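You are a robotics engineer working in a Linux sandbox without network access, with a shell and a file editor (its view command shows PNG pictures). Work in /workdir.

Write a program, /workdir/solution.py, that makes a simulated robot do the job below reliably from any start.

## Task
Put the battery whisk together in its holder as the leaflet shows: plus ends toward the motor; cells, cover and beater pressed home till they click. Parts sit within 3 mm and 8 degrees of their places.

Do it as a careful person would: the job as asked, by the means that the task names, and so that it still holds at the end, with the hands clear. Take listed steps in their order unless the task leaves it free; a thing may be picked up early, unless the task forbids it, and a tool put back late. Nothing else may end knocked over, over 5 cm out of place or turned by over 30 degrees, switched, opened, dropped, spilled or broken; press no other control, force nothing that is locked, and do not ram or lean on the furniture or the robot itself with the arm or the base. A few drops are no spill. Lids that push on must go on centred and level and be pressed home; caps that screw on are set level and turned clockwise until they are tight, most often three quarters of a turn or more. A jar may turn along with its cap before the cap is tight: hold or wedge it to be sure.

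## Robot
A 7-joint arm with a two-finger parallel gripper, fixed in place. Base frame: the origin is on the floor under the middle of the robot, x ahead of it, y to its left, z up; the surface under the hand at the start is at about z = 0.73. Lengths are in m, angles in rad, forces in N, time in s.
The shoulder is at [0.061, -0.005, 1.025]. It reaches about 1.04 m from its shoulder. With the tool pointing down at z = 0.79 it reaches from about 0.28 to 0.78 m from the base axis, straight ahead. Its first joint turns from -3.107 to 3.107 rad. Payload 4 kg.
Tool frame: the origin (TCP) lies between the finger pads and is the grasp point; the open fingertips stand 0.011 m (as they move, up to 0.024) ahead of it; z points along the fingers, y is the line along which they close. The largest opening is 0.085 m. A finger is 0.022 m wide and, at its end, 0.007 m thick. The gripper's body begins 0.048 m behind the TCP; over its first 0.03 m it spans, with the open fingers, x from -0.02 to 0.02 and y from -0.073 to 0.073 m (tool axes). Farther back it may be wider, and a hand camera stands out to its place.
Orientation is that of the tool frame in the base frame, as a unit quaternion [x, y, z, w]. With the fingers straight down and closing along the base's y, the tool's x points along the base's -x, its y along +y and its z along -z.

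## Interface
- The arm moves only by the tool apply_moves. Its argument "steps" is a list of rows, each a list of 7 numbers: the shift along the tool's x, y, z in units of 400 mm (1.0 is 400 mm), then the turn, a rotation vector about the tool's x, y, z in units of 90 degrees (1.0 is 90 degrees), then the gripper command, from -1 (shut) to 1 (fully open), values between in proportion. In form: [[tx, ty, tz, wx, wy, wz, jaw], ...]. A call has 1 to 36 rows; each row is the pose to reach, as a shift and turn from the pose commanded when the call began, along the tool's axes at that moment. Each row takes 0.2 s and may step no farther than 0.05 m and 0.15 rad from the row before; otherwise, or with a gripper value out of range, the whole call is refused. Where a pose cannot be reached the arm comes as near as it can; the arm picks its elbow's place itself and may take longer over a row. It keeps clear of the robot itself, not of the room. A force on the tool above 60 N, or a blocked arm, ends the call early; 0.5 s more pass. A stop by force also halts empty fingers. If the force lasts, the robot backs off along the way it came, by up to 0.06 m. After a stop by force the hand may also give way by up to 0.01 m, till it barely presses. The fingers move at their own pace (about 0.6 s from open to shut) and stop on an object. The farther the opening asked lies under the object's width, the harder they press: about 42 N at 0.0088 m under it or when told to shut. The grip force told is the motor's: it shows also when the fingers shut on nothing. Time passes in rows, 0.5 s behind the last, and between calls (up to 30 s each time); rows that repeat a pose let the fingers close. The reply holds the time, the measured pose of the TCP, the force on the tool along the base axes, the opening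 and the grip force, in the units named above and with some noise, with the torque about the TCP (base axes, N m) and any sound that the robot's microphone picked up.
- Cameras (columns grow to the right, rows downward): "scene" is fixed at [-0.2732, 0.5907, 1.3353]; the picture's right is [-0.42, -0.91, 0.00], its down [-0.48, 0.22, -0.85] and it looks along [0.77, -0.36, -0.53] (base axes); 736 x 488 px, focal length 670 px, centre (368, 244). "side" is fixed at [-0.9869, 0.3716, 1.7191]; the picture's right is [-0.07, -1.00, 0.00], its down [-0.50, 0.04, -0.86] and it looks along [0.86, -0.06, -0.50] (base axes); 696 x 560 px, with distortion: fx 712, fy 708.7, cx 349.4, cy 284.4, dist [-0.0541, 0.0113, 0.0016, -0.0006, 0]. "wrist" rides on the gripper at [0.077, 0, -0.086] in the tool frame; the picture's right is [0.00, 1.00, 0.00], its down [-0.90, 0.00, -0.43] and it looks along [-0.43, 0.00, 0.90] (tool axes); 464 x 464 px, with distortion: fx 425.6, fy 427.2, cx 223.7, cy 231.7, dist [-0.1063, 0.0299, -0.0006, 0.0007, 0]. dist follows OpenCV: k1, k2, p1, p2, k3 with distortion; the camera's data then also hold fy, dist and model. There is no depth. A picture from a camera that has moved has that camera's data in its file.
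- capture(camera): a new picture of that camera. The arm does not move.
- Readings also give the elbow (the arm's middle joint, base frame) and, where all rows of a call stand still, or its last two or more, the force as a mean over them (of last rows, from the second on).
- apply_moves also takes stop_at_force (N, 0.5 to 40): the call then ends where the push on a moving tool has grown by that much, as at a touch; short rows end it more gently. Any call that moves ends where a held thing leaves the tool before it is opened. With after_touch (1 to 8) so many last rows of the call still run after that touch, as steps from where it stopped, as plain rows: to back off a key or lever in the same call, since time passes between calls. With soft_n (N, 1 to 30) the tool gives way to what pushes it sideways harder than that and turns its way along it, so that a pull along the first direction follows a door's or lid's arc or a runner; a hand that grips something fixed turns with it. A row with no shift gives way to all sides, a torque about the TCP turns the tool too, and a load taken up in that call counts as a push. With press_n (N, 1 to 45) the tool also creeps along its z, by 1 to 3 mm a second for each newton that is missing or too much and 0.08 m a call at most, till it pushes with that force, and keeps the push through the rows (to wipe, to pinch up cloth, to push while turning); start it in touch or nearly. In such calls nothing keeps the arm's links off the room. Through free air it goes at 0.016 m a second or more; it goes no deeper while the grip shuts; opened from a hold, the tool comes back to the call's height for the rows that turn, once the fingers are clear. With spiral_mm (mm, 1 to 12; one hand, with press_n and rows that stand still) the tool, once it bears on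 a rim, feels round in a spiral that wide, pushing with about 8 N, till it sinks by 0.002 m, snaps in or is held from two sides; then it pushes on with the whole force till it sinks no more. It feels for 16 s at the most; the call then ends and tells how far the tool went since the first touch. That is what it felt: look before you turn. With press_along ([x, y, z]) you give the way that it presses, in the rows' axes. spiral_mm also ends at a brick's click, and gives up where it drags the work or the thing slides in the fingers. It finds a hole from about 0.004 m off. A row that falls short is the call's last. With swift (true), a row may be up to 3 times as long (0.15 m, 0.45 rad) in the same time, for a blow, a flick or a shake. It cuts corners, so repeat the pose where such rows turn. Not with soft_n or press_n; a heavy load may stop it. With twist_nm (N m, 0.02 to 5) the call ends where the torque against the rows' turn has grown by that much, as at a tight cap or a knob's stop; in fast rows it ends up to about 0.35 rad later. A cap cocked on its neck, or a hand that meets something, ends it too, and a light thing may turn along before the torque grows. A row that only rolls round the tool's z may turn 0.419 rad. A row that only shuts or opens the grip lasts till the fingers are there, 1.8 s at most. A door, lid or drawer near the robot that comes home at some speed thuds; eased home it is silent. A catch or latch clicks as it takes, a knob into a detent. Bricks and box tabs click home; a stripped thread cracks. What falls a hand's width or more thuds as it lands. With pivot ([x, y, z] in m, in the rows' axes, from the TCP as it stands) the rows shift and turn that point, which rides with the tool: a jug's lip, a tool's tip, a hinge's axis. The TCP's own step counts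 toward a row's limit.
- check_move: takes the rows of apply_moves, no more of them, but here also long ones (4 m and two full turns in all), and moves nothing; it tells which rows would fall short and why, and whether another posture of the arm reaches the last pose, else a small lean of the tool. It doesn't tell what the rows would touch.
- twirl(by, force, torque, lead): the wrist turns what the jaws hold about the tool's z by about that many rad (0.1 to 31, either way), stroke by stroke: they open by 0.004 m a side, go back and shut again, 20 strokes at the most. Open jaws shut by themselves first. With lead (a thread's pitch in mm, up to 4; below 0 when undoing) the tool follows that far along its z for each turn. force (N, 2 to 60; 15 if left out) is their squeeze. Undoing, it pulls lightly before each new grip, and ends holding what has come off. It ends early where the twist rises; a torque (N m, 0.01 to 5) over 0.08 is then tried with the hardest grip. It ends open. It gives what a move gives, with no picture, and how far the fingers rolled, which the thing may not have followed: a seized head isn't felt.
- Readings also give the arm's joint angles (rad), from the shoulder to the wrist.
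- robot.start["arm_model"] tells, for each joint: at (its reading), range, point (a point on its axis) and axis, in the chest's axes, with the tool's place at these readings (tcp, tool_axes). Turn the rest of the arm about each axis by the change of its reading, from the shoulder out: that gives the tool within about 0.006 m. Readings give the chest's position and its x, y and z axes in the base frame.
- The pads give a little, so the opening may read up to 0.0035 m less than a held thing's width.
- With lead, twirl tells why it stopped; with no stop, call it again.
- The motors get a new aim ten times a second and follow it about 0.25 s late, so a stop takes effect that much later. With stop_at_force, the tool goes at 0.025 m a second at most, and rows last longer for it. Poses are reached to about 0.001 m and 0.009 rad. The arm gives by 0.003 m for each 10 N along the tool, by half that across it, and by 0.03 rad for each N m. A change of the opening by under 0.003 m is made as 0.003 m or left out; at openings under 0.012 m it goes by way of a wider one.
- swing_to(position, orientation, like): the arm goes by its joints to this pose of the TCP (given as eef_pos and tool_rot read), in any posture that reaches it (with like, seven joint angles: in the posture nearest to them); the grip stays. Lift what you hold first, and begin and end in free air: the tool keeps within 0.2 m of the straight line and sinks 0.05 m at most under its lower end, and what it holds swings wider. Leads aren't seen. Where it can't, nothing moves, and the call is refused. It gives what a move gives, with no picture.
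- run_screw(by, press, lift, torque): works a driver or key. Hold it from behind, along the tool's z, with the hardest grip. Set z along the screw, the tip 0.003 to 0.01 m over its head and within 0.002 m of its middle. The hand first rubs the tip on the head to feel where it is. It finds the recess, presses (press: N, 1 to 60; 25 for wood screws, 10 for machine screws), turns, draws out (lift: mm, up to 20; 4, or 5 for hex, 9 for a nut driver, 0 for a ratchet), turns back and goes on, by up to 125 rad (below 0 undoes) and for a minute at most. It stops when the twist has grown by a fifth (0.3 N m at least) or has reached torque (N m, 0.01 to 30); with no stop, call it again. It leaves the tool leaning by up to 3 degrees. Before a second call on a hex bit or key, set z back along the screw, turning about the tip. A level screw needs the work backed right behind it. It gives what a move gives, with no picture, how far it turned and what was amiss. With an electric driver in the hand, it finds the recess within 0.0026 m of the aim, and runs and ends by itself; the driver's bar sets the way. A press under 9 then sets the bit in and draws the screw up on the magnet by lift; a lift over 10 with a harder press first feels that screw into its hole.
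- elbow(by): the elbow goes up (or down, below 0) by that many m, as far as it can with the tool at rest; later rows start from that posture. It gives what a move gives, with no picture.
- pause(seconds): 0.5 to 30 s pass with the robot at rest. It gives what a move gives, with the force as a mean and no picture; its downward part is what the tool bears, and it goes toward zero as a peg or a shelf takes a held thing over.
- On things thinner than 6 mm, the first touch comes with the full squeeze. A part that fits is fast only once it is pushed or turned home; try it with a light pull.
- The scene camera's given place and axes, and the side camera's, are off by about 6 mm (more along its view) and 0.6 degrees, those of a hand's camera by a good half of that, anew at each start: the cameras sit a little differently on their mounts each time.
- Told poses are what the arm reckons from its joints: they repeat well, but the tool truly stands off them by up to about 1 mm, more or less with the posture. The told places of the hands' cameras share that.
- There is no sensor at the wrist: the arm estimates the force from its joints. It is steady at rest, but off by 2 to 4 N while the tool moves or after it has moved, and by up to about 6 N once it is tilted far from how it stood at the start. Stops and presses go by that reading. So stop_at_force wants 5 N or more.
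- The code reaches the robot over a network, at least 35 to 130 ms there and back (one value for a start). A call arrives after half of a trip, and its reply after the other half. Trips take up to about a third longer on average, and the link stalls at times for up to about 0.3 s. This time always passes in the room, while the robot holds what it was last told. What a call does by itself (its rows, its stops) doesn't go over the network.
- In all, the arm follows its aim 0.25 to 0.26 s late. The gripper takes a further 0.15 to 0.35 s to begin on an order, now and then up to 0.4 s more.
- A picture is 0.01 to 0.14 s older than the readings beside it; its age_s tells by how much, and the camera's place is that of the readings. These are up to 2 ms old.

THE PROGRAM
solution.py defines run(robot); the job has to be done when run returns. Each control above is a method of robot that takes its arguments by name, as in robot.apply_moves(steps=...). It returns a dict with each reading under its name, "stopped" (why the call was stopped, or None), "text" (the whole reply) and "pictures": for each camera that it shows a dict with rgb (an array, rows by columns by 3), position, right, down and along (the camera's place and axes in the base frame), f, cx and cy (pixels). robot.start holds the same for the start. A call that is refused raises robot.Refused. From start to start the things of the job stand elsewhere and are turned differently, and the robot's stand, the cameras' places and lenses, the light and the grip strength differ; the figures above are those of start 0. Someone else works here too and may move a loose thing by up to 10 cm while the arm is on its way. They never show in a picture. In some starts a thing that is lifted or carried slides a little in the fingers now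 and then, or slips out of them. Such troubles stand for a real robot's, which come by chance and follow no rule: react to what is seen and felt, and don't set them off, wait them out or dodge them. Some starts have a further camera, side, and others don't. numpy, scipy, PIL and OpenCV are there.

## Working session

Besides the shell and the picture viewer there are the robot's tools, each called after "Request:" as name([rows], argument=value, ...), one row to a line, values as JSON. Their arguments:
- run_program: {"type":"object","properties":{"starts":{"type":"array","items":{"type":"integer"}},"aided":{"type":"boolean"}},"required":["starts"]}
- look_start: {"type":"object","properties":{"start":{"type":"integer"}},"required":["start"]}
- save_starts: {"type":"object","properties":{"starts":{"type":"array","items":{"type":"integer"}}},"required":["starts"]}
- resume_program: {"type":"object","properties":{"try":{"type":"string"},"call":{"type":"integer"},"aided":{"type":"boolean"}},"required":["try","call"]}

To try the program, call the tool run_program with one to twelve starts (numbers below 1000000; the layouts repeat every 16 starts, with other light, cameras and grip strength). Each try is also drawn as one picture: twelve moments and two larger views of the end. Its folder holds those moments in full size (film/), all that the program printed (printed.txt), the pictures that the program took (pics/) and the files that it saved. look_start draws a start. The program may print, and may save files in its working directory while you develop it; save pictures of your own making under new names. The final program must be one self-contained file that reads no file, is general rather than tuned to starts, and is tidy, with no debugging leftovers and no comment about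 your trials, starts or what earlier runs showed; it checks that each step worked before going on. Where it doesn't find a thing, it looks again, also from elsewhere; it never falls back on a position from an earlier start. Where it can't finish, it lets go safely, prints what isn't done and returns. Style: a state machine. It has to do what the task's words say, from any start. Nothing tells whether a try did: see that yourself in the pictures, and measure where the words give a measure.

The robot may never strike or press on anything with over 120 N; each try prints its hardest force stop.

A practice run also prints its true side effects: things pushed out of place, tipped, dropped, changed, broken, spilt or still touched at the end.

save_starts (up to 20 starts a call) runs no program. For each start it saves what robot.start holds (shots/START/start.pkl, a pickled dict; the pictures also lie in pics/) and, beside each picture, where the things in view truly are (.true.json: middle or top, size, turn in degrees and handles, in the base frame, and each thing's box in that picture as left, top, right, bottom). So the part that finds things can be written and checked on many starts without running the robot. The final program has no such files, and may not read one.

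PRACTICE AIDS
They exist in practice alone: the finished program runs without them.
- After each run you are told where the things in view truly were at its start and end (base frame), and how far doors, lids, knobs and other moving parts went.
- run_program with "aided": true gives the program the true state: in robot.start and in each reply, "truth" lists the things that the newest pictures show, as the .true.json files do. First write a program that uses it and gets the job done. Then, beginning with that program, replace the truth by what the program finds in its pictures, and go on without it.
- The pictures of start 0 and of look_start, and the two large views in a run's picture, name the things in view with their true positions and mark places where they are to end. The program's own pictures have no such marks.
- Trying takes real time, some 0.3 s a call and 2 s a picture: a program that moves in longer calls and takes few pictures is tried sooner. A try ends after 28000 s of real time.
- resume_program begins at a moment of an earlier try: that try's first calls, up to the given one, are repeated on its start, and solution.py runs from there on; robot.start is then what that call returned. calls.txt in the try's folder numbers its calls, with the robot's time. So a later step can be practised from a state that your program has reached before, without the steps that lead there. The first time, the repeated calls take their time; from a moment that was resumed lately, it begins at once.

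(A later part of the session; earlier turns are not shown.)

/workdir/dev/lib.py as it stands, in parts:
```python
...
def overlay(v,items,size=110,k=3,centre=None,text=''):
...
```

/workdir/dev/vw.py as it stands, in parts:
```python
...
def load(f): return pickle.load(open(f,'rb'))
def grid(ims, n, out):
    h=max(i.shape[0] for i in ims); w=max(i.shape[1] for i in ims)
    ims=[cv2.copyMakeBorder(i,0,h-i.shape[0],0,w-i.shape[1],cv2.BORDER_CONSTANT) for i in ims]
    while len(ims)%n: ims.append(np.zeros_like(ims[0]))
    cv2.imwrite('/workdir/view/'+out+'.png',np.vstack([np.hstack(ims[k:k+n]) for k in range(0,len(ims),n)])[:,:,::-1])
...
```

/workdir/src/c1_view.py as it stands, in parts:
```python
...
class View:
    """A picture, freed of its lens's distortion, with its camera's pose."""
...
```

```bash
cd /workdir && cat src/g_job.py dev/hook.py dev/x1.py dev/lib.py dev/truth.py dev/w2.py dev/w5.py dev/vw.py dev/sheet.py; cat py; ls runs | tail -40
```

```text
# -------------------------------------------------------------------- the job

class State(enum.Enum):
    FIND_HOLDER, SURVEY, TAKE_STOCK, CALIBRATE, CHOOSE, LOCATE, SEARCH, GRIP, PARK, SEAT, PRESS, PUSH_ON, CHECK, \
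        LET_GO, LEAVE, DONE = range(16)


class Job:
    """Each state is a method that does its step, checks it and names the next state."""

    def __init__(self, robot):
        self.arm = Arm(robot)
        self.scene = Scene(whisk_parts())
        self.mount, self.calibrated = CAMERA_MOUNT, False
        self.views, self.surveys, self.stops = [], 0, 0
        self.part = self.plan = self.held = None

    def run(self):
        state = State.FIND_HOLDER
        while state is not State.DONE:
            try:
                state = getattr(self, state.name.lower())()
            except Mishap:
                self.stops += 1
                state = State.LET_GO if self.stops < 30 else State.DONE

    # ------------------------------------------------------ moving and looking

    def travel(self, goal):
        """Goes up, across and down, no higher than the things on the way need."""
        arm = self.arm
        relief = self.scene.relief([self.part] if self.held is not None else [], clutter=60 * MM)
        load = None if self.held is None else carry(self.held, self.part.shape.points)
        level = 0.0
        for tool in [arm.aim] + arm.route(arm.aim, goal, 8 * MM):
            room = relief.hand_room(tool, arm.gap, 6)
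            if load is not None:
                room = min(room, relief.room(carry(tool, load), 6))
            level = max(level, tool[2, 3] - room + 10 * MM)
        start, end = (shifted(tool, EZ * max(least, level - tool[2, 3])) for tool, least in ((arm.aim, 0), (goal, 4 * MM)))
        if not (arm.go(start, pace=20 * MM) and arm.go(end) and arm.go(goal, pace=20 * MM)):
            raise Mishap

    def look(self):
        return View(self.arm.look(), self.mount, self.arm.gap)

    def look_at(self, target, distance, earlier=()):
        """A view of the target from an easy pose, and from another side than the earlier views."""
        arm, out = self.arm, heading(target - self.arm.shoulder)
        options = []
        for yaw in out + np.arange(-165, 166, 15) * DEG:
            for lean in np.arange(0, 45, 7) * DEG:
                rotation = pointing_down(yaw, np.cross(bearing(out), EZ) * lean)
                ray = rotation @ self.mount[:3, :3] @ unit(np.array([0, -0.1, 1]))
                tool = pose(target - ray * distance - rotation @ self.mount[:3, 3], rotation)
                cost = effort(arm, tool) + lean + 4 * (1 + ray[2]) + 0.15 * abs(arm.roll(tool) - arm.roll_now())
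                cost += sum(3 * math.exp(20 * (ray @ unit(target - view.eye) - 1)) for view in earlier)
                options.append((cost, tool, target - np.outer(np.arange(8, 80, 2) * MM, ray)))
        relief = self.scene.relief([self.part], clutter=60 * MM)
        ground = self.scene.relief([self.part])
        _, tool = min(((cost + 3 * (ground.room(line, 5) < 0) + 50 * (relief.hand_room(tool, arm.gap, 10) < 20 * MM), tool)
                       for cost, tool, line in options), key=lambda option: option[0])
        self.travel(tool)
        arm.raise_elbow()
        return self.look()

    def looks_at(self, target, distance, count):
        views = []
        for _ in range(count):
            views.append(self.look_at(target, distance, views))
        return views

    # ------------------------------------------------------------------ states

    def find_holder(self):
        arm, scene, holder = self.arm, self.scene, self.scene.holder
        arm.straighten(scene.table + 0.39)
        arm.rise(max(0.0, scene.table + 0.33 - arm.tool[2, 3]))
        first = heading(arm.tool[:3, 3])
        for swing in (None, 0, 28, -28, 56, -56, 84, -84):
            if swing is None:
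                views = [self.look()]
            else:
                views = [self.look_at(0.6 * bearing(first + swing * DEG) + EZ * scene.table, 0.45)]
            at = scene.find(holder, views, (views[0].eye, 1.0))
            if at is None:
                continue
            views = self.looks_at(at[:3, 3], 0.42, 1)
            at = scene.find(holder, views, (views[0].eye, 1.0))
            if at is not None and agreement(HOLDER, at, scene.sights(views, [holder])) > 0.3:
                holder.at = at
                return State.SURVEY
        return State.LEAVE

    def survey(self):
        scene = self.scene
        self.surveys += 1
        if self.surveys > 10:
            return State.LEAVE
        self.arm.set_gap(FULL_GAP)
        reach = 1.0 if self.surveys % 2 else 1.25
        spots = [(u, v) for v, us in ((0.09, (-0.3, -0.1, 0.1, 0.3)), (-0.1, (0.3, 0.1, -0.1, -0.3))) for u in us]
        middle = pose([*scene.holder.at[:2, 3], scene.table], scene.holder.at[:3, :3])
        self.views = []
        for u, v in spots:
            self.views.append(self.look_at(carry(middle, [u * reach, v * reach, 0]), 0.42))
        return State.TAKE_STOCK

    def take_stock(self):
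        self.scene.take_stock(self.views)
        return State.CHOOSE if self.calibrated else State.CALIBRATE

    def calibrate(self):
        scene = self.scene
        self.arm.set_gap(0.05)
        views = [self.look_at(scene.holder.at[:3, 3], 0.2)]
        for distance in (0.17, 0.2, 0.17):
            views.append(self.look_at(scene.holder.at[:3, 3], distance, views))
        mount = rough_mount(views)
        for view in views:
            view.camera = view.tool @ mount
        sights = scene.sights(views, [scene.holder] + scene.parts)
        fits = []
        for twin in (np.eye(4), spin(EZ * math.pi)):
            at = polish(HOLDER, sights, scene.holder.at @ twin, (1, 1, 1, 0, 0, 1), 5)
            fits.append(calibrate(views, at, mount))
            for view in views:
                view.camera = view.tool @ mount
        at, mount, quality = max(fits, key=lambda fit: fit[2])
        self.calibration_views = views
        if quality < 0.6:
            scene.holder.at = None
            return State.FIND_HOLDER
        scene.holder.at, scene.table, self.mount, self.calibrated = at, at[2, 3] - FLOOR, mount, True
        for view in self.views + views:
            view.camera = view.tool @ mount
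        self.views += views
        return State.TAKE_STOCK

    def let_go(self):
        self.arm.rise(0.03)
        self.arm.straighten(self.scene.table + 0.39)
        return State.FIND_HOLDER if self.scene.holder.at is None else State.SURVEY

    def leave(self):
        self.arm.rise(0.05)
        return State.DONE


def run(robot):
    Job(robot).run()


# ---- development hooks
import pickle, time, traceback
np.set_printoptions(precision=2, suppress=True, linewidth=200)
LOG = open('log.txt', 'w'); SHOTS = []; TRUTH = []; CTX = {'state': '', 'calls': 0}
def log(*a): print(*a, file=LOG, flush=True)
class Spy:
    Refused = None
    def __init__(self, robot): self.r = robot; self.start = robot.start; self.Refused = robot.Refused
    def __getattr__(self, name):
        def call(**k):
            o = getattr(self.r, name)(**k); CTX['calls'] += 1
            if name == 'capture':
                J = CTX['job']
                SHOTS.append(dict(tag=CTX['state'], part=J.part and J.part.name, pic=o['pictures'][k['camera']], truth=o.get('truth', []), gap=J.arm.gap, call=CTX['calls'],
                                  things={t.name: t.at for t in [J.scene.holder] + J.scene.props + J.scene.parts}, mount=J.mount, held=J.held, table=J.scene.table))
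                log('   #%d shot %d' % (CTX['calls'], len(SHOTS) - 1))
            else:
                CTX['t'] = o.get('t')
                if o['stopped'] or 'reach' in o['text'] or 'heard' in o or name != 'apply_moves':
                    log('   #%d' % CTX['calls'], name, o['stopped'], o.get('heard'), 'REACH' if 'reach' in o['text'] else '', o.get('eef_pos'), o.get('ft_force'), o.get('joint angles'), o.get('elbow'))
            return o
        return call
def wrap_state(name):
    f = getattr(Job, name, None)
    if f is None: return
    def g(self):
        CTX['state'] = name; log('#%d t=%s %s %s' % (CTX['calls'], CTX.get('t'), name.upper(), self.part and self.part.name), 'j', self.arm.reply['joint angles'])
        try: return f(self)
        except Mishap: log('   MISHAP', traceback.format_exc().splitlines()[-5:-1:2]); raise
    setattr(Job, name, g)
def run(robot):
    for s in State: wrap_state(s.name.lower())
    J = CTX['job'] = Job(Spy(robot))
    try: J.run()
    except Exception: log(traceback.format_exc()); print(traceback.format_exc()[-600:])
    pickle.dump(dict(shots=SHOTS, start=dict(robot.start), things={t.name: t.at for t in [J.scene.holder] + J.scene.props + J.scene.parts}, mount=J.mount, table=J.scene.table), open('data.pkl', 'wb'))
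    print('calls', CTX['calls'], 't', CTX.get('t'), 'shots', len(SHOTS))
def choose(self):
    self.arm.set_gap(FULL_GAP)
    for p in self.scene.parts:
        self.part = p
        if p.at is None: log('missing', p.name); continue
        self.looks_at(p.middle, 0.19 if p.shape.radius < 0.04 else 0.26, 2)
    return State.LEAVE
Job.choose = choose
import glob,time
for f in sorted(glob.glob('/workdir/src/*.py')): exec(compile(open(f).read(),f,'exec'))
from vw import *
np.set_printoptions(precision=2, suppress=True, linewidth=170)
def overlay(v,items,size=110,k=3,centre=None,text=''):
    c=v.project(centre if centre is not None else items[0][1][:3,3])[0]; x0,y0=np.clip((c-size/2).astype(int),0,v.size-size)
    im=up(gam(v.rgb[y0:y0+size,x0:x0+size]),k).copy()
    for sh,T in items:
        i=sh.outline(carry(inverse(T),v.eye))
        for p in v.project(carry(T,sh.points[i]))[0]:
            q=((p-[x0,y0]+0.5)*k-0.5)
            if np.abs(q).max()<3000: cv2.circle(im,(int(q[0]*16),int(q[1]*16)),11,(0,255,0),-1,cv2.LINE_AA,4)
    cv2.putText(im,text,(3,13),0,0.45,(255,255,0))
    return im
from lib import *
def all_truth(d):
    T={}
    for t in d['start']['truth']+[t for s in d['shots'] for t in s['truth']]:
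        if not any(k[0]==t['name'] and np.linalg.norm(np.subtract(k[1],t['centre']))<0.005 for k in T): T[(t['name'],tuple(t['centre']))]=t
    return list(T.values())
def truth_items(d):
    out=[]; TT=all_truth(d)
    for t in TT:
        c=np.array(t['centre']); y=t['yaw']*DEG; n=t['name']; R=turn(EZ*y)
        if n=='spring contact' and t['tilt']<5: out.append((n,CONTACT,pose(c-0.0025*bearing(y),R)))
        if n=='switch block' and t['tilt']<5: out.append((n,SWITCH,pose(c-0.005*EZ,R)))
        if n=='motor': out.append((n,MOTOR,pose(c+0.0095*bearing(y)-0.0005*EZ,turn(EZ*(y+math.pi)))))
        if n=='cell' and c[2]<0.738: out.append((n,CELL,pose(c,R)))
        if n=='whisk cover': out.append((n,COVER,pose(c,R)))
        if n=='cell board': out.append((n,BOARD,pose([*c[:2],0.73],R)))
        if n=='notched rest':
            T=pose([*c[:2],0.73],R); out.append((n,REST,T)); out.append(('beater',BEATER,T@pose([-0.026,0,0.022])))
        if n=='leaflet': out.append((n,LEAFLET,pose([*c[:2],0.73],R)@pose([0,-0.0965,0])))
    return out
from truth import *
import sys
NAMES={'leaflet':'leaflet','cell board':'cell board','notched rest':'notched rest','spring contact':'spring contact','switch block':'switch block','motor':'motor','front cell':'cell','rear cell':'cell','cover':'whisk cover','beater':'beater'}
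def true_middle_error(d,t):
    c=[np.array(x['centre']) for x in all_truth(d) if x['name']==NAMES[t.name]]
    return min((t.middle-x for x in c),key=np.linalg.norm)*1000 if c else np.full(3,np.nan)
def scene_of(d):
    sc=Scene(whisk_parts()); sc.holder.at=d['things']['holder']; sc.table=d['table']; return sc
if __name__=='__main__':
  for run in sorted(glob.glob('/workdir/runs/'+sys.argv[1])):
    d=load(run+'/data.pkl')
    if d['things']['holder'] is None: print(run,'no holder'); continue
    sc=scene_of(d); V=[View(s['pic'],d['mount'],s['gap']) for s in d['shots'] if s['tag'] in('survey','calibrate')][:12]
    t0=time.time(); sc.take_stock(V); out=[]
    for t in sc.props+sc.parts:
        if t.at is None: out.append(t.name+' MISSING'); continue
        e=true_middle_error(d,t); ag=agreement(t.shape,t.at,sc.sights(V,[t]))
        out.append('%s %s%.0f/%.2f'%(t.name[:6],'BAD ' if np.linalg.norm(e)>10 else '',np.linalg.norm(e),ag))
    print(run[-3:],'%.0fs'%(time.time()-t0),len(sc.clutter),'; '.join(out))
    if len(sys.argv)>2:
        S=sc.sights(V[:8])
        grid([overlay(v,sc.items(),464,1) for v in V[:8]],4,'o')
        grid([np.dstack([s.strange*255,s.void*100,(s.near>0)*150]).astype(np.uint8)[::2,::2] for s in S],4,'o2')
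from w2 import *
def true_pose_err(d,p,at):
    """angle between fitted and truth-derived pose, modulo twins"""
    best=None
    for n,sh,T in truth_items(d):
        if n==NAMES[p.name] and np.linalg.norm(T[:3,3]-at[:3,3])<0.03:
            e=apart(p.nearest_twin(at,T[:3,:3]),T); return e
    return np.full(6,np.nan)
if __name__=='__main__':
  ims=[]
  for run in sorted(glob.glob('/workdir/runs/'+sys.argv[1])):
    d=load(run+'/data.pkl'); sc=scene_of(d)
    for t in sc.props+sc.parts: t.at=d['things'][t.name]
    sc.trace_table([View(s['pic'],d['mount'],s['gap']) for s in d['shots'] if s['tag']=='survey'])
    for p in sc.parts:
        V=[View(s['pic'],d['mount'],s['gap']) for s in d['shots'] if s['tag']=='choose' and s['part']==p.name]
        if not V or (len(sys.argv)>2 and not p.name.startswith(sys.argv[2])): continue
        t0=time.time(); at=sc.inspect(p,V,(p.middle,0.03+p.shape.radius))
        m,a=sc.fits[0]; e=true_pose_err(d,p,a)
        rival=[(m2,np.linalg.norm(apart(p.nearest_twin(a2,a[:3,:3]),a)[3:])/DEG) for m2,a2 in sc.fits]; rival=[r for r in rival if r[1]>25]+[(0,0)]
        S=sc.sights(V,[p])
        print(run[-2:],'%-14s'%p.name,at is not None,'merit %.2f ag %.2f rival %.2f@%3.0f'%(m,agreement(p.shape,a,S),*rival[0]),(e[:3]*1000).round(1),(e[3:]/DEG).round(0),'z0 %.1f'%((carry(a,p.shape.corners)[:,2].min()-sc.table)*1000),'%.1fs'%(time.time()-t0))
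        if p.shape.radius<0.04: ims+=[overlay(v,[(p.shape,a)],120 if p.shape is CELL else 80,2 if p.shape is CELL else 3,text=run[-2:]) for v in V]
  grid(ims,10,'o')
import cv2, numpy as np, pickle
def load(f): return pickle.load(open(f,'rb'))
def grid(ims, n, out):
    h=max(i.shape[0] for i in ims); w=max(i.shape[1] for i in ims)
    ims=[cv2.copyMakeBorder(i,0,h-i.shape[0],0,w-i.shape[1],cv2.BORDER_CONSTANT) for i in ims]
    while len(ims)%n: ims.append(np.zeros_like(ims[0]))
    cv2.imwrite('/workdir/view/'+out+'.png',np.vstack([np.hstack(ims[k:k+n]) for k in range(0,len(ims),n)])[:,:,::-1])
def gam(im,g=0.75): return (255*(im/255.)**g).astype(np.uint8)
def up(im,k): return cv2.resize(im,None,fx=k,fy=k,interpolation=cv2.INTER_CUBIC)
import sys
from vw import *
ims=[]
for spec in sys.argv[2:]:
    run,idx=spec.split(':'); d=load(f'/workdir/runs/{run}/data.pkl')
    for k in eval(f'[{idx}]'):
        s=d['shots'][k]; im=s['pic']['rgb'].copy(); cv2.putText(im,f"{run[4:]} {k} {s['tag']}",(5,15),0,0.5,(255,255,0)); ims.append(im)
grid(ims,int(sys.argv[1]),'o')
#!/bin/bash
PYTHONPATH=$PYTHONPATH:/workdir/dev exec python3 "$@"
002_start0
003_start0
004_start0
005_start7
006_start7
007_start7
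008_start7
009_start16
009_start17
009_start18
009_start19
009_start20
009_start21
009_start22
009_start23
010_start32
010_start36
010_start46
011_start44
012_start38
012_start40
012_start41
```

View /workdir/view/o.png

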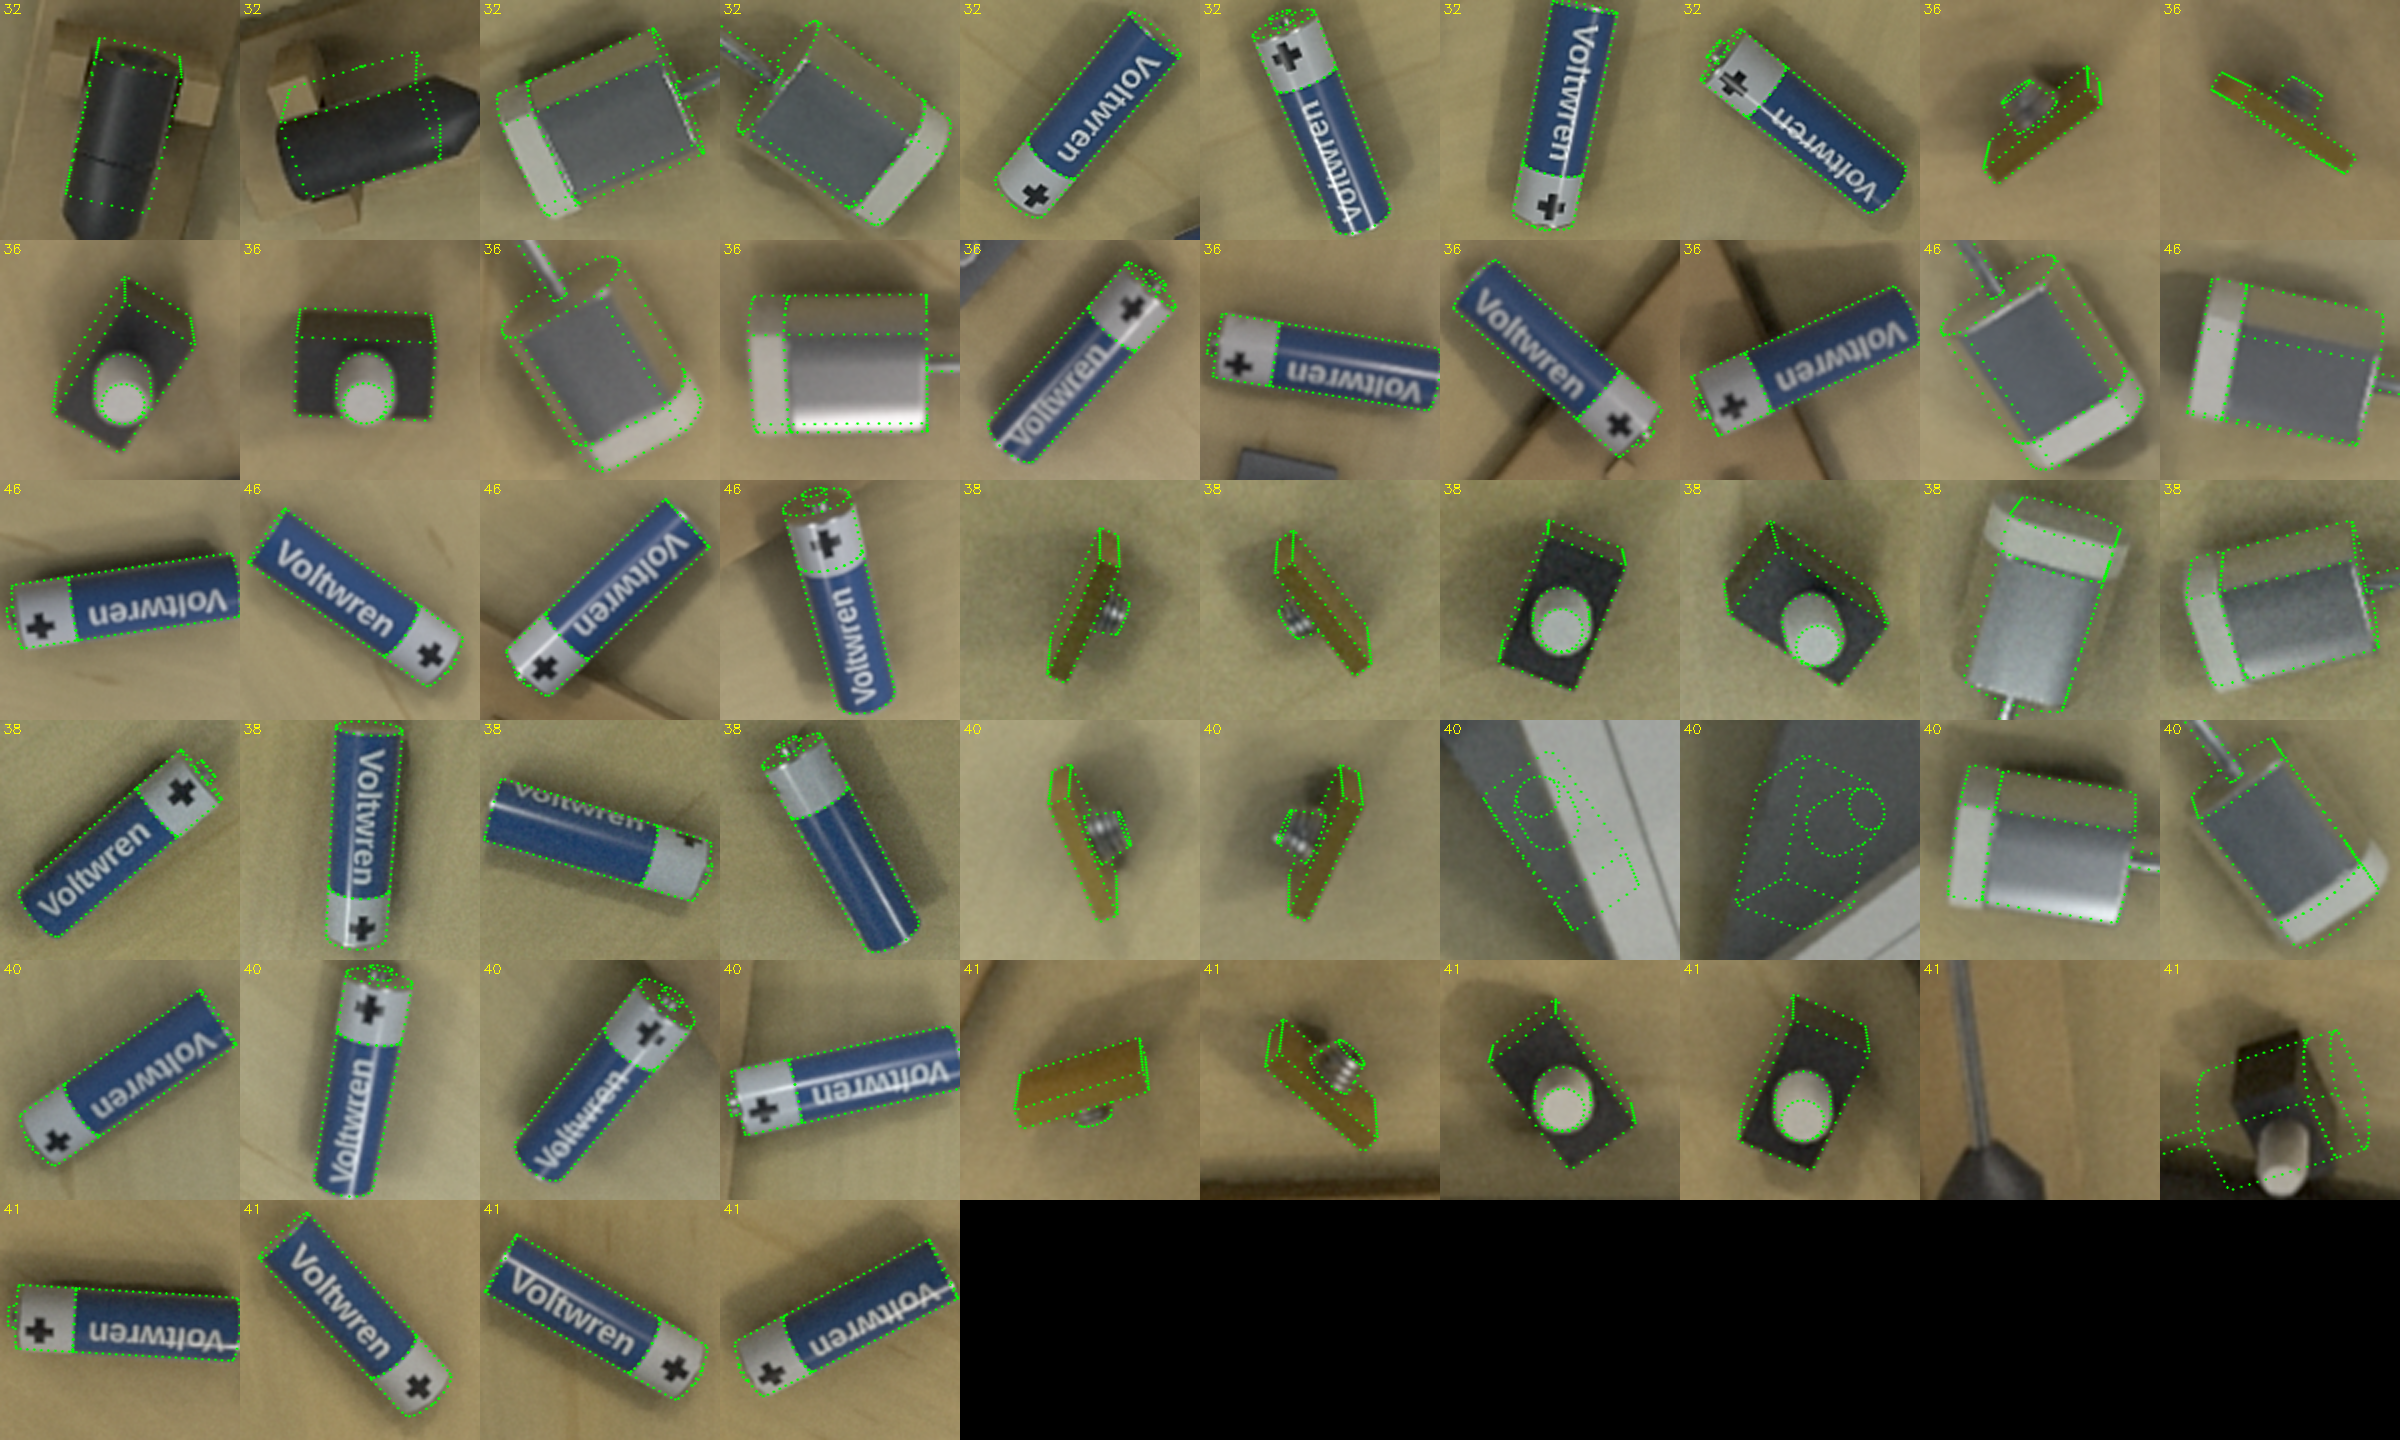

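View /workdir/start0/pics/000_scene.png

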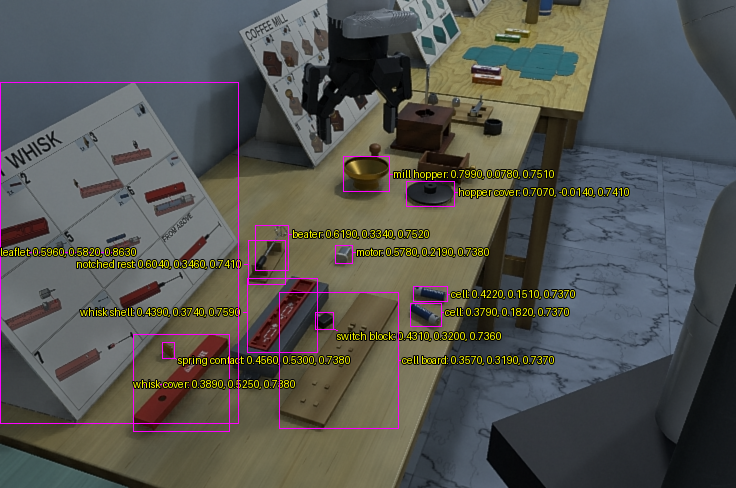

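```bash
cd /workdir && cat dev/e6.py dev/base.py; ./py - <<'E'
import pickle
d=pickle.load(open('runs/012_start41/data.pkl','rb'))
for t in d['start']['truth']: print(t)
E
```

```text
def tip(g): return (11.2+math.sqrt(57.49**2-(g*500-5.7)**2)-44.1)/1000
ZT=0.73
def run(robot):
    a = Arm(robot)
    T = robot.start['truth']
    g = lambda n: [t for t in T if t['name'] == n]
    sh = g('whisk shell')[0]; c = np.array(sh['centre']); c[2]=0.756; yaw = math.radians(sh['yaw']); u = hd(yaw); v = hd(yaw + math.pi / 2)
    def H(p): return np.array([(p-c)@u,(p-c)@v,p[2]-c[2]])*1000
    def rep(tag,o):
        extra={k:o[k] for k in o if k not in ('stopped','text','t','eef_pos','tool_rot','ft_force','moment','finger_gap','finger_force','joint angles','elbow','chest position','chest axes','truth','pictures','mean force',"joints allow a turn about the tool's z of")}
        print(tag,'cmd',H(a.p).round(1),'is',H(np.array(o['eef_pos'])).round(1),'F',np.round([np.dot(o['ft_force'],u),np.dot(o['ft_force'],v),o['ft_force'][2]],1),'gap',o['finger_gap'],o['finger_force'],extra)
    def truth(name,tag):
        o=a.snap(tag)
        L=[t for t in o['truth'] if t['name']==name]
        for t in L: print('   truth',tag,name,H(np.array(t['centre'])).round(1),t['yaw']-sh['yaw'],t['tilt'])
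        return L
    def exact(p,R):
        for k in range(3):
            a.go(p+[0,0,0.003]+(a.p-np.array(a.last['eef_pos']) if k else 0),R)
            off=a.p-np.array(a.last['eef_pos'])
        return off
    def job(name,k,pick,ty,width,low,seat,py,extra_open=0.02,rel=0.004):
        # pick: TCP xy; ty: tool yaw; low: fingertip height over the part's foot
        a.go([a.p[0],a.p[1],0.87]); R=down(ty)
        p=np.array([pick[0],pick[1],ZT+low+tip(width)])
        a.go(p+[0,0,0.07],R,gap=width+extra_open,hold=3); truth(name,f'{k}_a')
        a.go(p+[0,0,0.025]); off=a.p-np.array(a.last['eef_pos']); a.go(p+off,step=0.01); truth(name,f'{k}_b')
        o=a.go(gap=max(0,width-0.01),hold=5); rep('grip',o); truth(name,f'{k}_c')
        o=a.go(p+[0,0,0.07],step=0.02); rep('lift',o); truth(name,f'{k}_d')
        R=down(py); q=c+seat[0]*u+seat[1]*v+[0,0,seat[2]+low+tip(width)]
        o=a.go(q+[0,0,0.05],R); 
        o=a.go(q+[0,0,0.024]); off=a.p-np.array(o['eef_pos'])
        o=a.go(q+off+[0,0,0.016]); rep('hover',o); truth(name,f'{k}_e'); off=a.p-np.array(o['eef_pos'])
        return q+off
    def sink(q,zs,name,k):
        for z in zs:
            o=a.go(q+[0,0,z/1000],step=0.002); rep(f'  z{z}',o)
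            if 'lick' in o['text']: print(o['text'])
            if o['ft_force'][2]>25 or o['ft_force'][2]<-25: break
        truth(name,f'{k}_f')
    def release(name,k,gap):
        o=a.go(gap=gap,hold=5); rep('open',o); truth(name,f'{k}_g')
        a.go(a.p+[0,0,0.04],step=0.02); truth(name,f'{k}_h')
    for k in range(3):
        t=[t for t in robot.capture(camera='scene')['truth']+T if t['name']=='spring contact'][0]; y=math.radians(t['yaw'])
        q=job('spring contact','contact',np.array(t['centre'])-0.0025*hd(y),y+math.pi/2,0.003,0.0118,(-0.0754,0,0),yaw+math.pi/2)
        if a.last['finger_gap']>0.001: break
    sink(q,(8,6,5,3,1,0),'spring contact','contact'); release('spring contact','contact',0.014)
    t=g('switch block')[0]; y=math.radians(t['yaw'])
    q=job('switch block','block',np.array(t['centre']),y,0.020,0.0075,(0.0437,0,0),yaw)
    sink(q,(8,6,5,3,1,0),'switch block','block'); release('switch block','block',0.028)
    t=g('motor')[0]; y=math.radians(-8)
    q=job('motor','motor',np.array(t['centre'])-0.0095*hd(y),y,0.020,0.004,(0.0652,0,0),yaw)
    sink(q,(8,5,3),'motor','motor'); release('motor','motor',0.028)
    for k,(t,su) in enumerate(zip(g('cell'),(0.0087,-0.0425))):
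        y=math.radians(t['yaw'])
        q=job('cell',f'cell{k}',np.array(t['centre']),y,0.0142,0.004,(su,0,0),yaw)
        sink(q,(8,5,3),'cell',f'cell{k}'); release('cell',f'cell{k}',0.022)
        a.go(gap=0.0,hold=5)
        q=c+su*u+[0,0,0.0142+tip(0)]
        a.go(q+[0,0,0.012]); q=q+a.p-np.array(a.last['eef_pos'])
        sink(q,(4,0,-3,-6,-8,-10,-12),'cell',f'press{k}')
        a.go(a.p+[0,0,0.05],step=0.02); truth('cell',f'press{k}_h')
    t=g('whisk cover')[0]; y=math.radians(t['yaw'])
    q=job('whisk cover','cover',np.array(t['centre']),y,0.028,0.004,(0,0,0.0065),yaw)
    sink(q,(14,12,10,8,6,4,2,1,0,-1),'whisk cover','cover'); release('whisk cover','cover',0.04)
    a.go(gap=0.0,hold=5)
    q=c+[0,0,0.0225+tip(0)]
    a.go(q+[0,0,0.012]); q=q+a.p-np.array(a.last['eef_pos'])
    sink(q,(4,2,0,-2,-4,-6,-8,-10,-12,-14,-16,-18),'whisk cover','presscover')
    a.go(a.p+[0,0,0.05],step=0.02); truth('whisk cover','presscover_h')
    t=g('beater')[0]; y=math.radians(g('notched rest')[0]['yaw'])
    q=job('beater','beater',np.array(t['centre'])+(0.022-0.056)*hd(y),y,0.0115,0.017,(0.0827+0.022+0.022,0,0.0075-0.022),yaw)
    a.go(q+[0,0,0.004]); o=a.go(q); rep('level',o); truth('beater','beater_f')
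    for k in range(1,22):
        o=a.go(q-u*0.002*k,step=0.002); rep(f' u{k}',o)
        if k%4==0: truth('beater',f'beater_u{k}')
        if 'heard' in o or np.dot(o['ft_force'],u)>30: break
    release('beater','beater',0.03)
    a.go(a.p+[0,0,0.05]); a.snap('end'); a.snap('end_scene','scene')
import numpy as np, math, pickle
from scipy.spatial.transform import Rotation as Rot
import cv2
np.set_printoptions(precision=4, suppress=True, linewidth=160)
CAM_P = np.array([0.077, 0, -0.086])
CAM_A = np.array([-0.4294, 0, 0.9031])
UP = np.array([0, 0, 1.0])

def rotv(v): return cv2.Rodrigues(np.asarray(v, float))[0]
def logm(R): return Rot.from_matrix(R).as_rotvec()
def wrap(a): return (a + math.pi) % (2 * math.pi) - math.pi
def hd(a): return np.array([math.cos(a), math.sin(a), 0.0])
def down(yaw, lean=(0, 0, 0)):
    x = hd(yaw); z = -UP
    return rotv(lean) @ np.column_stack([x, np.cross(z, x), z])
def split(R):
    z = R[:, 2]; ax = np.cross(-UP, z); s = np.linalg.norm(ax)
    lean = ax / s * math.atan2(s, -z[2]) if s > 1e-9 else np.zeros(3)
    x = rotv(-lean) @ R[:, 0]
    return math.atan2(x[1], x[0]), lean

class Arm:
    def __init__(s, robot):
        s.r = robot; s.last = robot.start
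        s.sync(robot.start); s.jaw = 1.0
    def sync(s, o):
        s.p = np.array(o['eef_pos']); s.R = Rot.from_quat(o['tool_rot']).as_matrix()
    def row(s, p, R, jaw):
        return [float(v) for v in list(s.R.T @ (p - s.p) / 0.4) + list(logm(s.R.T @ R) / (math.pi / 2)) + [jaw]]
    def send(s, poses, **kw):
        for i in range(0, len(poses), 36):
            part = poses[i:i + 36]
            o = s.last = s.r.apply_moves(steps=[s.row(a, b, s.jaw) for a, b in part], **kw)
            if 'out of reach' in o['text']: print('OOR', [l for l in o['text'].split('\n') if 'out of reach' in l])
            if o['stopped']: print('STOP', o['stopped'])
            if o['stopped'] or 'press_n' in kw or 'out of reach' in o['text']:
                s.sync(o); return o
            s.p, s.R = part[-1]
        return o
    def wrist(s, p, R):
        w = p - R[:, 2] * 0.31
        return math.atan2(w[1], w[0] - 0.06)
    def go(s, p=None, R=None, gap=None, step=0.04, hold=1, **kw):
        p = s.p if p is None else np.array(p, float); R = s.R if R is None else R
        if gap is not None: s.jaw = gap / 0.085 * 2 - 1
        y0, l0 = split(s.R); y1, l1 = split(R)
        a0, a1 = s.wrist(s.p, s.R), s.wrist(p, R)
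        j7 = s.last['joint angles'][6]
        w0 = j7 + wrap(y0 - a0 - j7); w1 = wrap(y1 - a1)
        dy = wrap(y1 - y0)
        if abs(w0 + dy - wrap(a1 - a0)) > math.pi + 0.15: dy = w1 - w0 + wrap(a1 - a0)
        n = max(1, math.ceil(np.linalg.norm(p - s.p) / step), math.ceil((abs(dy) + np.linalg.norm(l1 - l0)) / 0.14))
        poses = [(s.p + (p - s.p) * k / n, down(y0 + dy * k / n, l0 + (l1 - l0) * k / n)) for k in range(1, n + 1)]
        return s.send(poses + [poses[-1]] * hold, **kw)
    def view(s, target, yaw, dist, lean=(0, 0, 0), px=0.0):
        R = down(yaw, lean)
        al = R @ rotv([0, -px, 0]) @ CAM_A
        return np.array(target) - al * dist - R @ CAM_P, R
    def snap(s, name, cam='wrist'):
        o = s.r.capture(camera=cam)
        pic = o['pictures'][cam]
        pickle.dump({'pic': pic, 'truth': o.get('truth'), 'p': s.last['eef_pos'], 'q': s.last['tool_rot'], 'gap': s.last['finger_gap'], 'j': s.last['joint angles']}, open(f'{name}.pkl', 'wb'))
        return o
{'name': 'spring contact', 'centre': [0.411, 0.311, 0.738], 'size': [0.008, 0.019, 0.016], 'yaw': 0.0, 'tilt': 0, 'foot_top_z': [0.73, 0.746]}
{'name': 'switch block', 'centre': [0.48, 0.413, 0.742], 'size': [0.012, 0.02, 0.024], 'yaw': -9.0, 'tilt': 0, 'foot_top_z': [0.73, 0.754]}
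{'name': 'motor', 'centre': [0.513, 0.141, 0.738], 'size': [0.015, 0.02, 0.044], 'yaw': 128.0, 'tilt': 90, 'foot_top_z': [0.73, 0.745]}
{'name': 'cell', 'centre': [0.203, 0.444, 0.737], 'size': [0.05, 0.014, 0.014], 'yaw': -168.0, 'tilt': 9, 'foot_top_z': [0.729, 0.745]}
{'name': 'cell', 'centre': [0.284, 0.512, 0.737], 'size': [0.05, 0.014, 0.014], 'yaw': 168.0, 'tilt': 9, 'foot_top_z': [0.729, 0.745]}
{'name': 'whisk cover', 'centre': [0.418, 0.536, 0.738], 'size': [0.162, 0.028, 0.016], 'yaw': 111.0, 'tilt': 0, 'foot_top_z': [0.73, 0.746]}
{'name': 'beater', 'centre': [0.547, 0.431, 0.752], 'size': [0.023, 0.023, 0.112], 'yaw': -144.0, 'tilt': 90, 'foot_top_z': [0.741, 0.763]}
{'name': 'whisk shell', 'centre': [0.439, 0.374, 0.759], 'size': [0.162, 0.028, 0.014], 'yaw': -45.0, 'tilt': 0, 'foot_top_z': [0.752, 0.766]}
{'name': 'cell board', 'centre': [0.361, 0.29, 0.737], 'size': [0.26, 0.06, 0.014], 'yaw': -45.0, 'tilt': 0, 'foot_top_z': [0.73, 0.744]}
{'name': 'lolly stick', 'centre': [0.021, 0.587, 0.789], 'size': [0.05, 0.028, 0.102], 'yaw': -45.0, 'tilt': 0, 'foot_top_z': [0.738, 0.84]}
{'name': 'lolly stick', 'centre': [0.064, 0.629, 0.789], 'size': [0.05, 0.028, 0.102], 'yaw': -45.0, 'tilt': 0, 'foot_top_z': [0.738, 0.84]}
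{'name': 'notched rest', 'centre': [0.533, 0.444, 0.741], 'size': [0.097, 0.03, 0.023], 'yaw': -41.0, 'tilt': 0, 'foot_top_z': [0.73, 0.753]}
```

```bash
cd /workdir && ls runs/008_start7 | head -80 | tr '\n' ' ' && cat > dev/w6.py <<'E'
from w2 import *
ims=[]
for run in ('010_start36','012_start38','012_start40','012_start41'):
    d=load(f'runs/{run}/data.pkl'); at=d['things']['spring contact']
    for s in d['shots']:
        if s['tag']=='choose' and s['part']=='spring contact':
            v=View(s['pic'],d['mount'],s['gap']); ims.append(overlay(v,[],56,7,at[:3,3]))
for f in ('contact_b','contact_d','contact_e','contact_h'):
    for r in ('007_start7','008_start7'):
        try: p=load(f'runs/{r}/{f}.pkl')
        except Exception: continue
        im=p['pic']['rgb']; ims.append(up(gam(im[120:218,175:273]),4))
grid(ims,4,'o')
E
./py dev/w6.py
```

```text
beater_a.pkl beater_b.pkl beater_c.pkl beater_d.pkl beater_e.pkl beater_f.pkl beater_g.pkl beater_h.pkl beater_u12.pkl beater_u4.pkl beater_u8.pkl block_a.pkl block_b.pkl block_c.pkl block_d.pkl block_e.pkl block_f.pkl block_g.pkl block_h.pkl calls.txt cell0_a.pkl cell0_b.pkl cell0_c.pkl cell0_d.pkl cell0_e.pkl cell0_f.pkl cell0_g.pkl cell0_h.pkl cell1_a.pkl cell1_b.pkl cell1_c.pkl cell1_d.pkl cell1_e.pkl cell1_f.pkl cell1_g.pkl cell1_h.pkl contact_a.pkl contact_b.pkl contact_c.pkl contact_d.pkl contact_e.pkl contact_f.pkl contact_g.pkl contact_h.pkl cover_a.pkl cover_b.pkl cover_c.pkl cover_d.pkl cover_e.pkl cover_f.pkl cover_g.pkl cover_h.pkl end.pkl end_scene.pkl film film.png motor_a.pkl motor_b.pkl motor_c.pkl motor_d.pkl motor_e.pkl motor_f.pkl motor_g.pkl motor_h.pkl pics press0_f.pkl press0_h.pkl press1_f.pkl press1_h.pkl presscover_f.pkl presscover_h.pkl printed.txt solution.py 
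```

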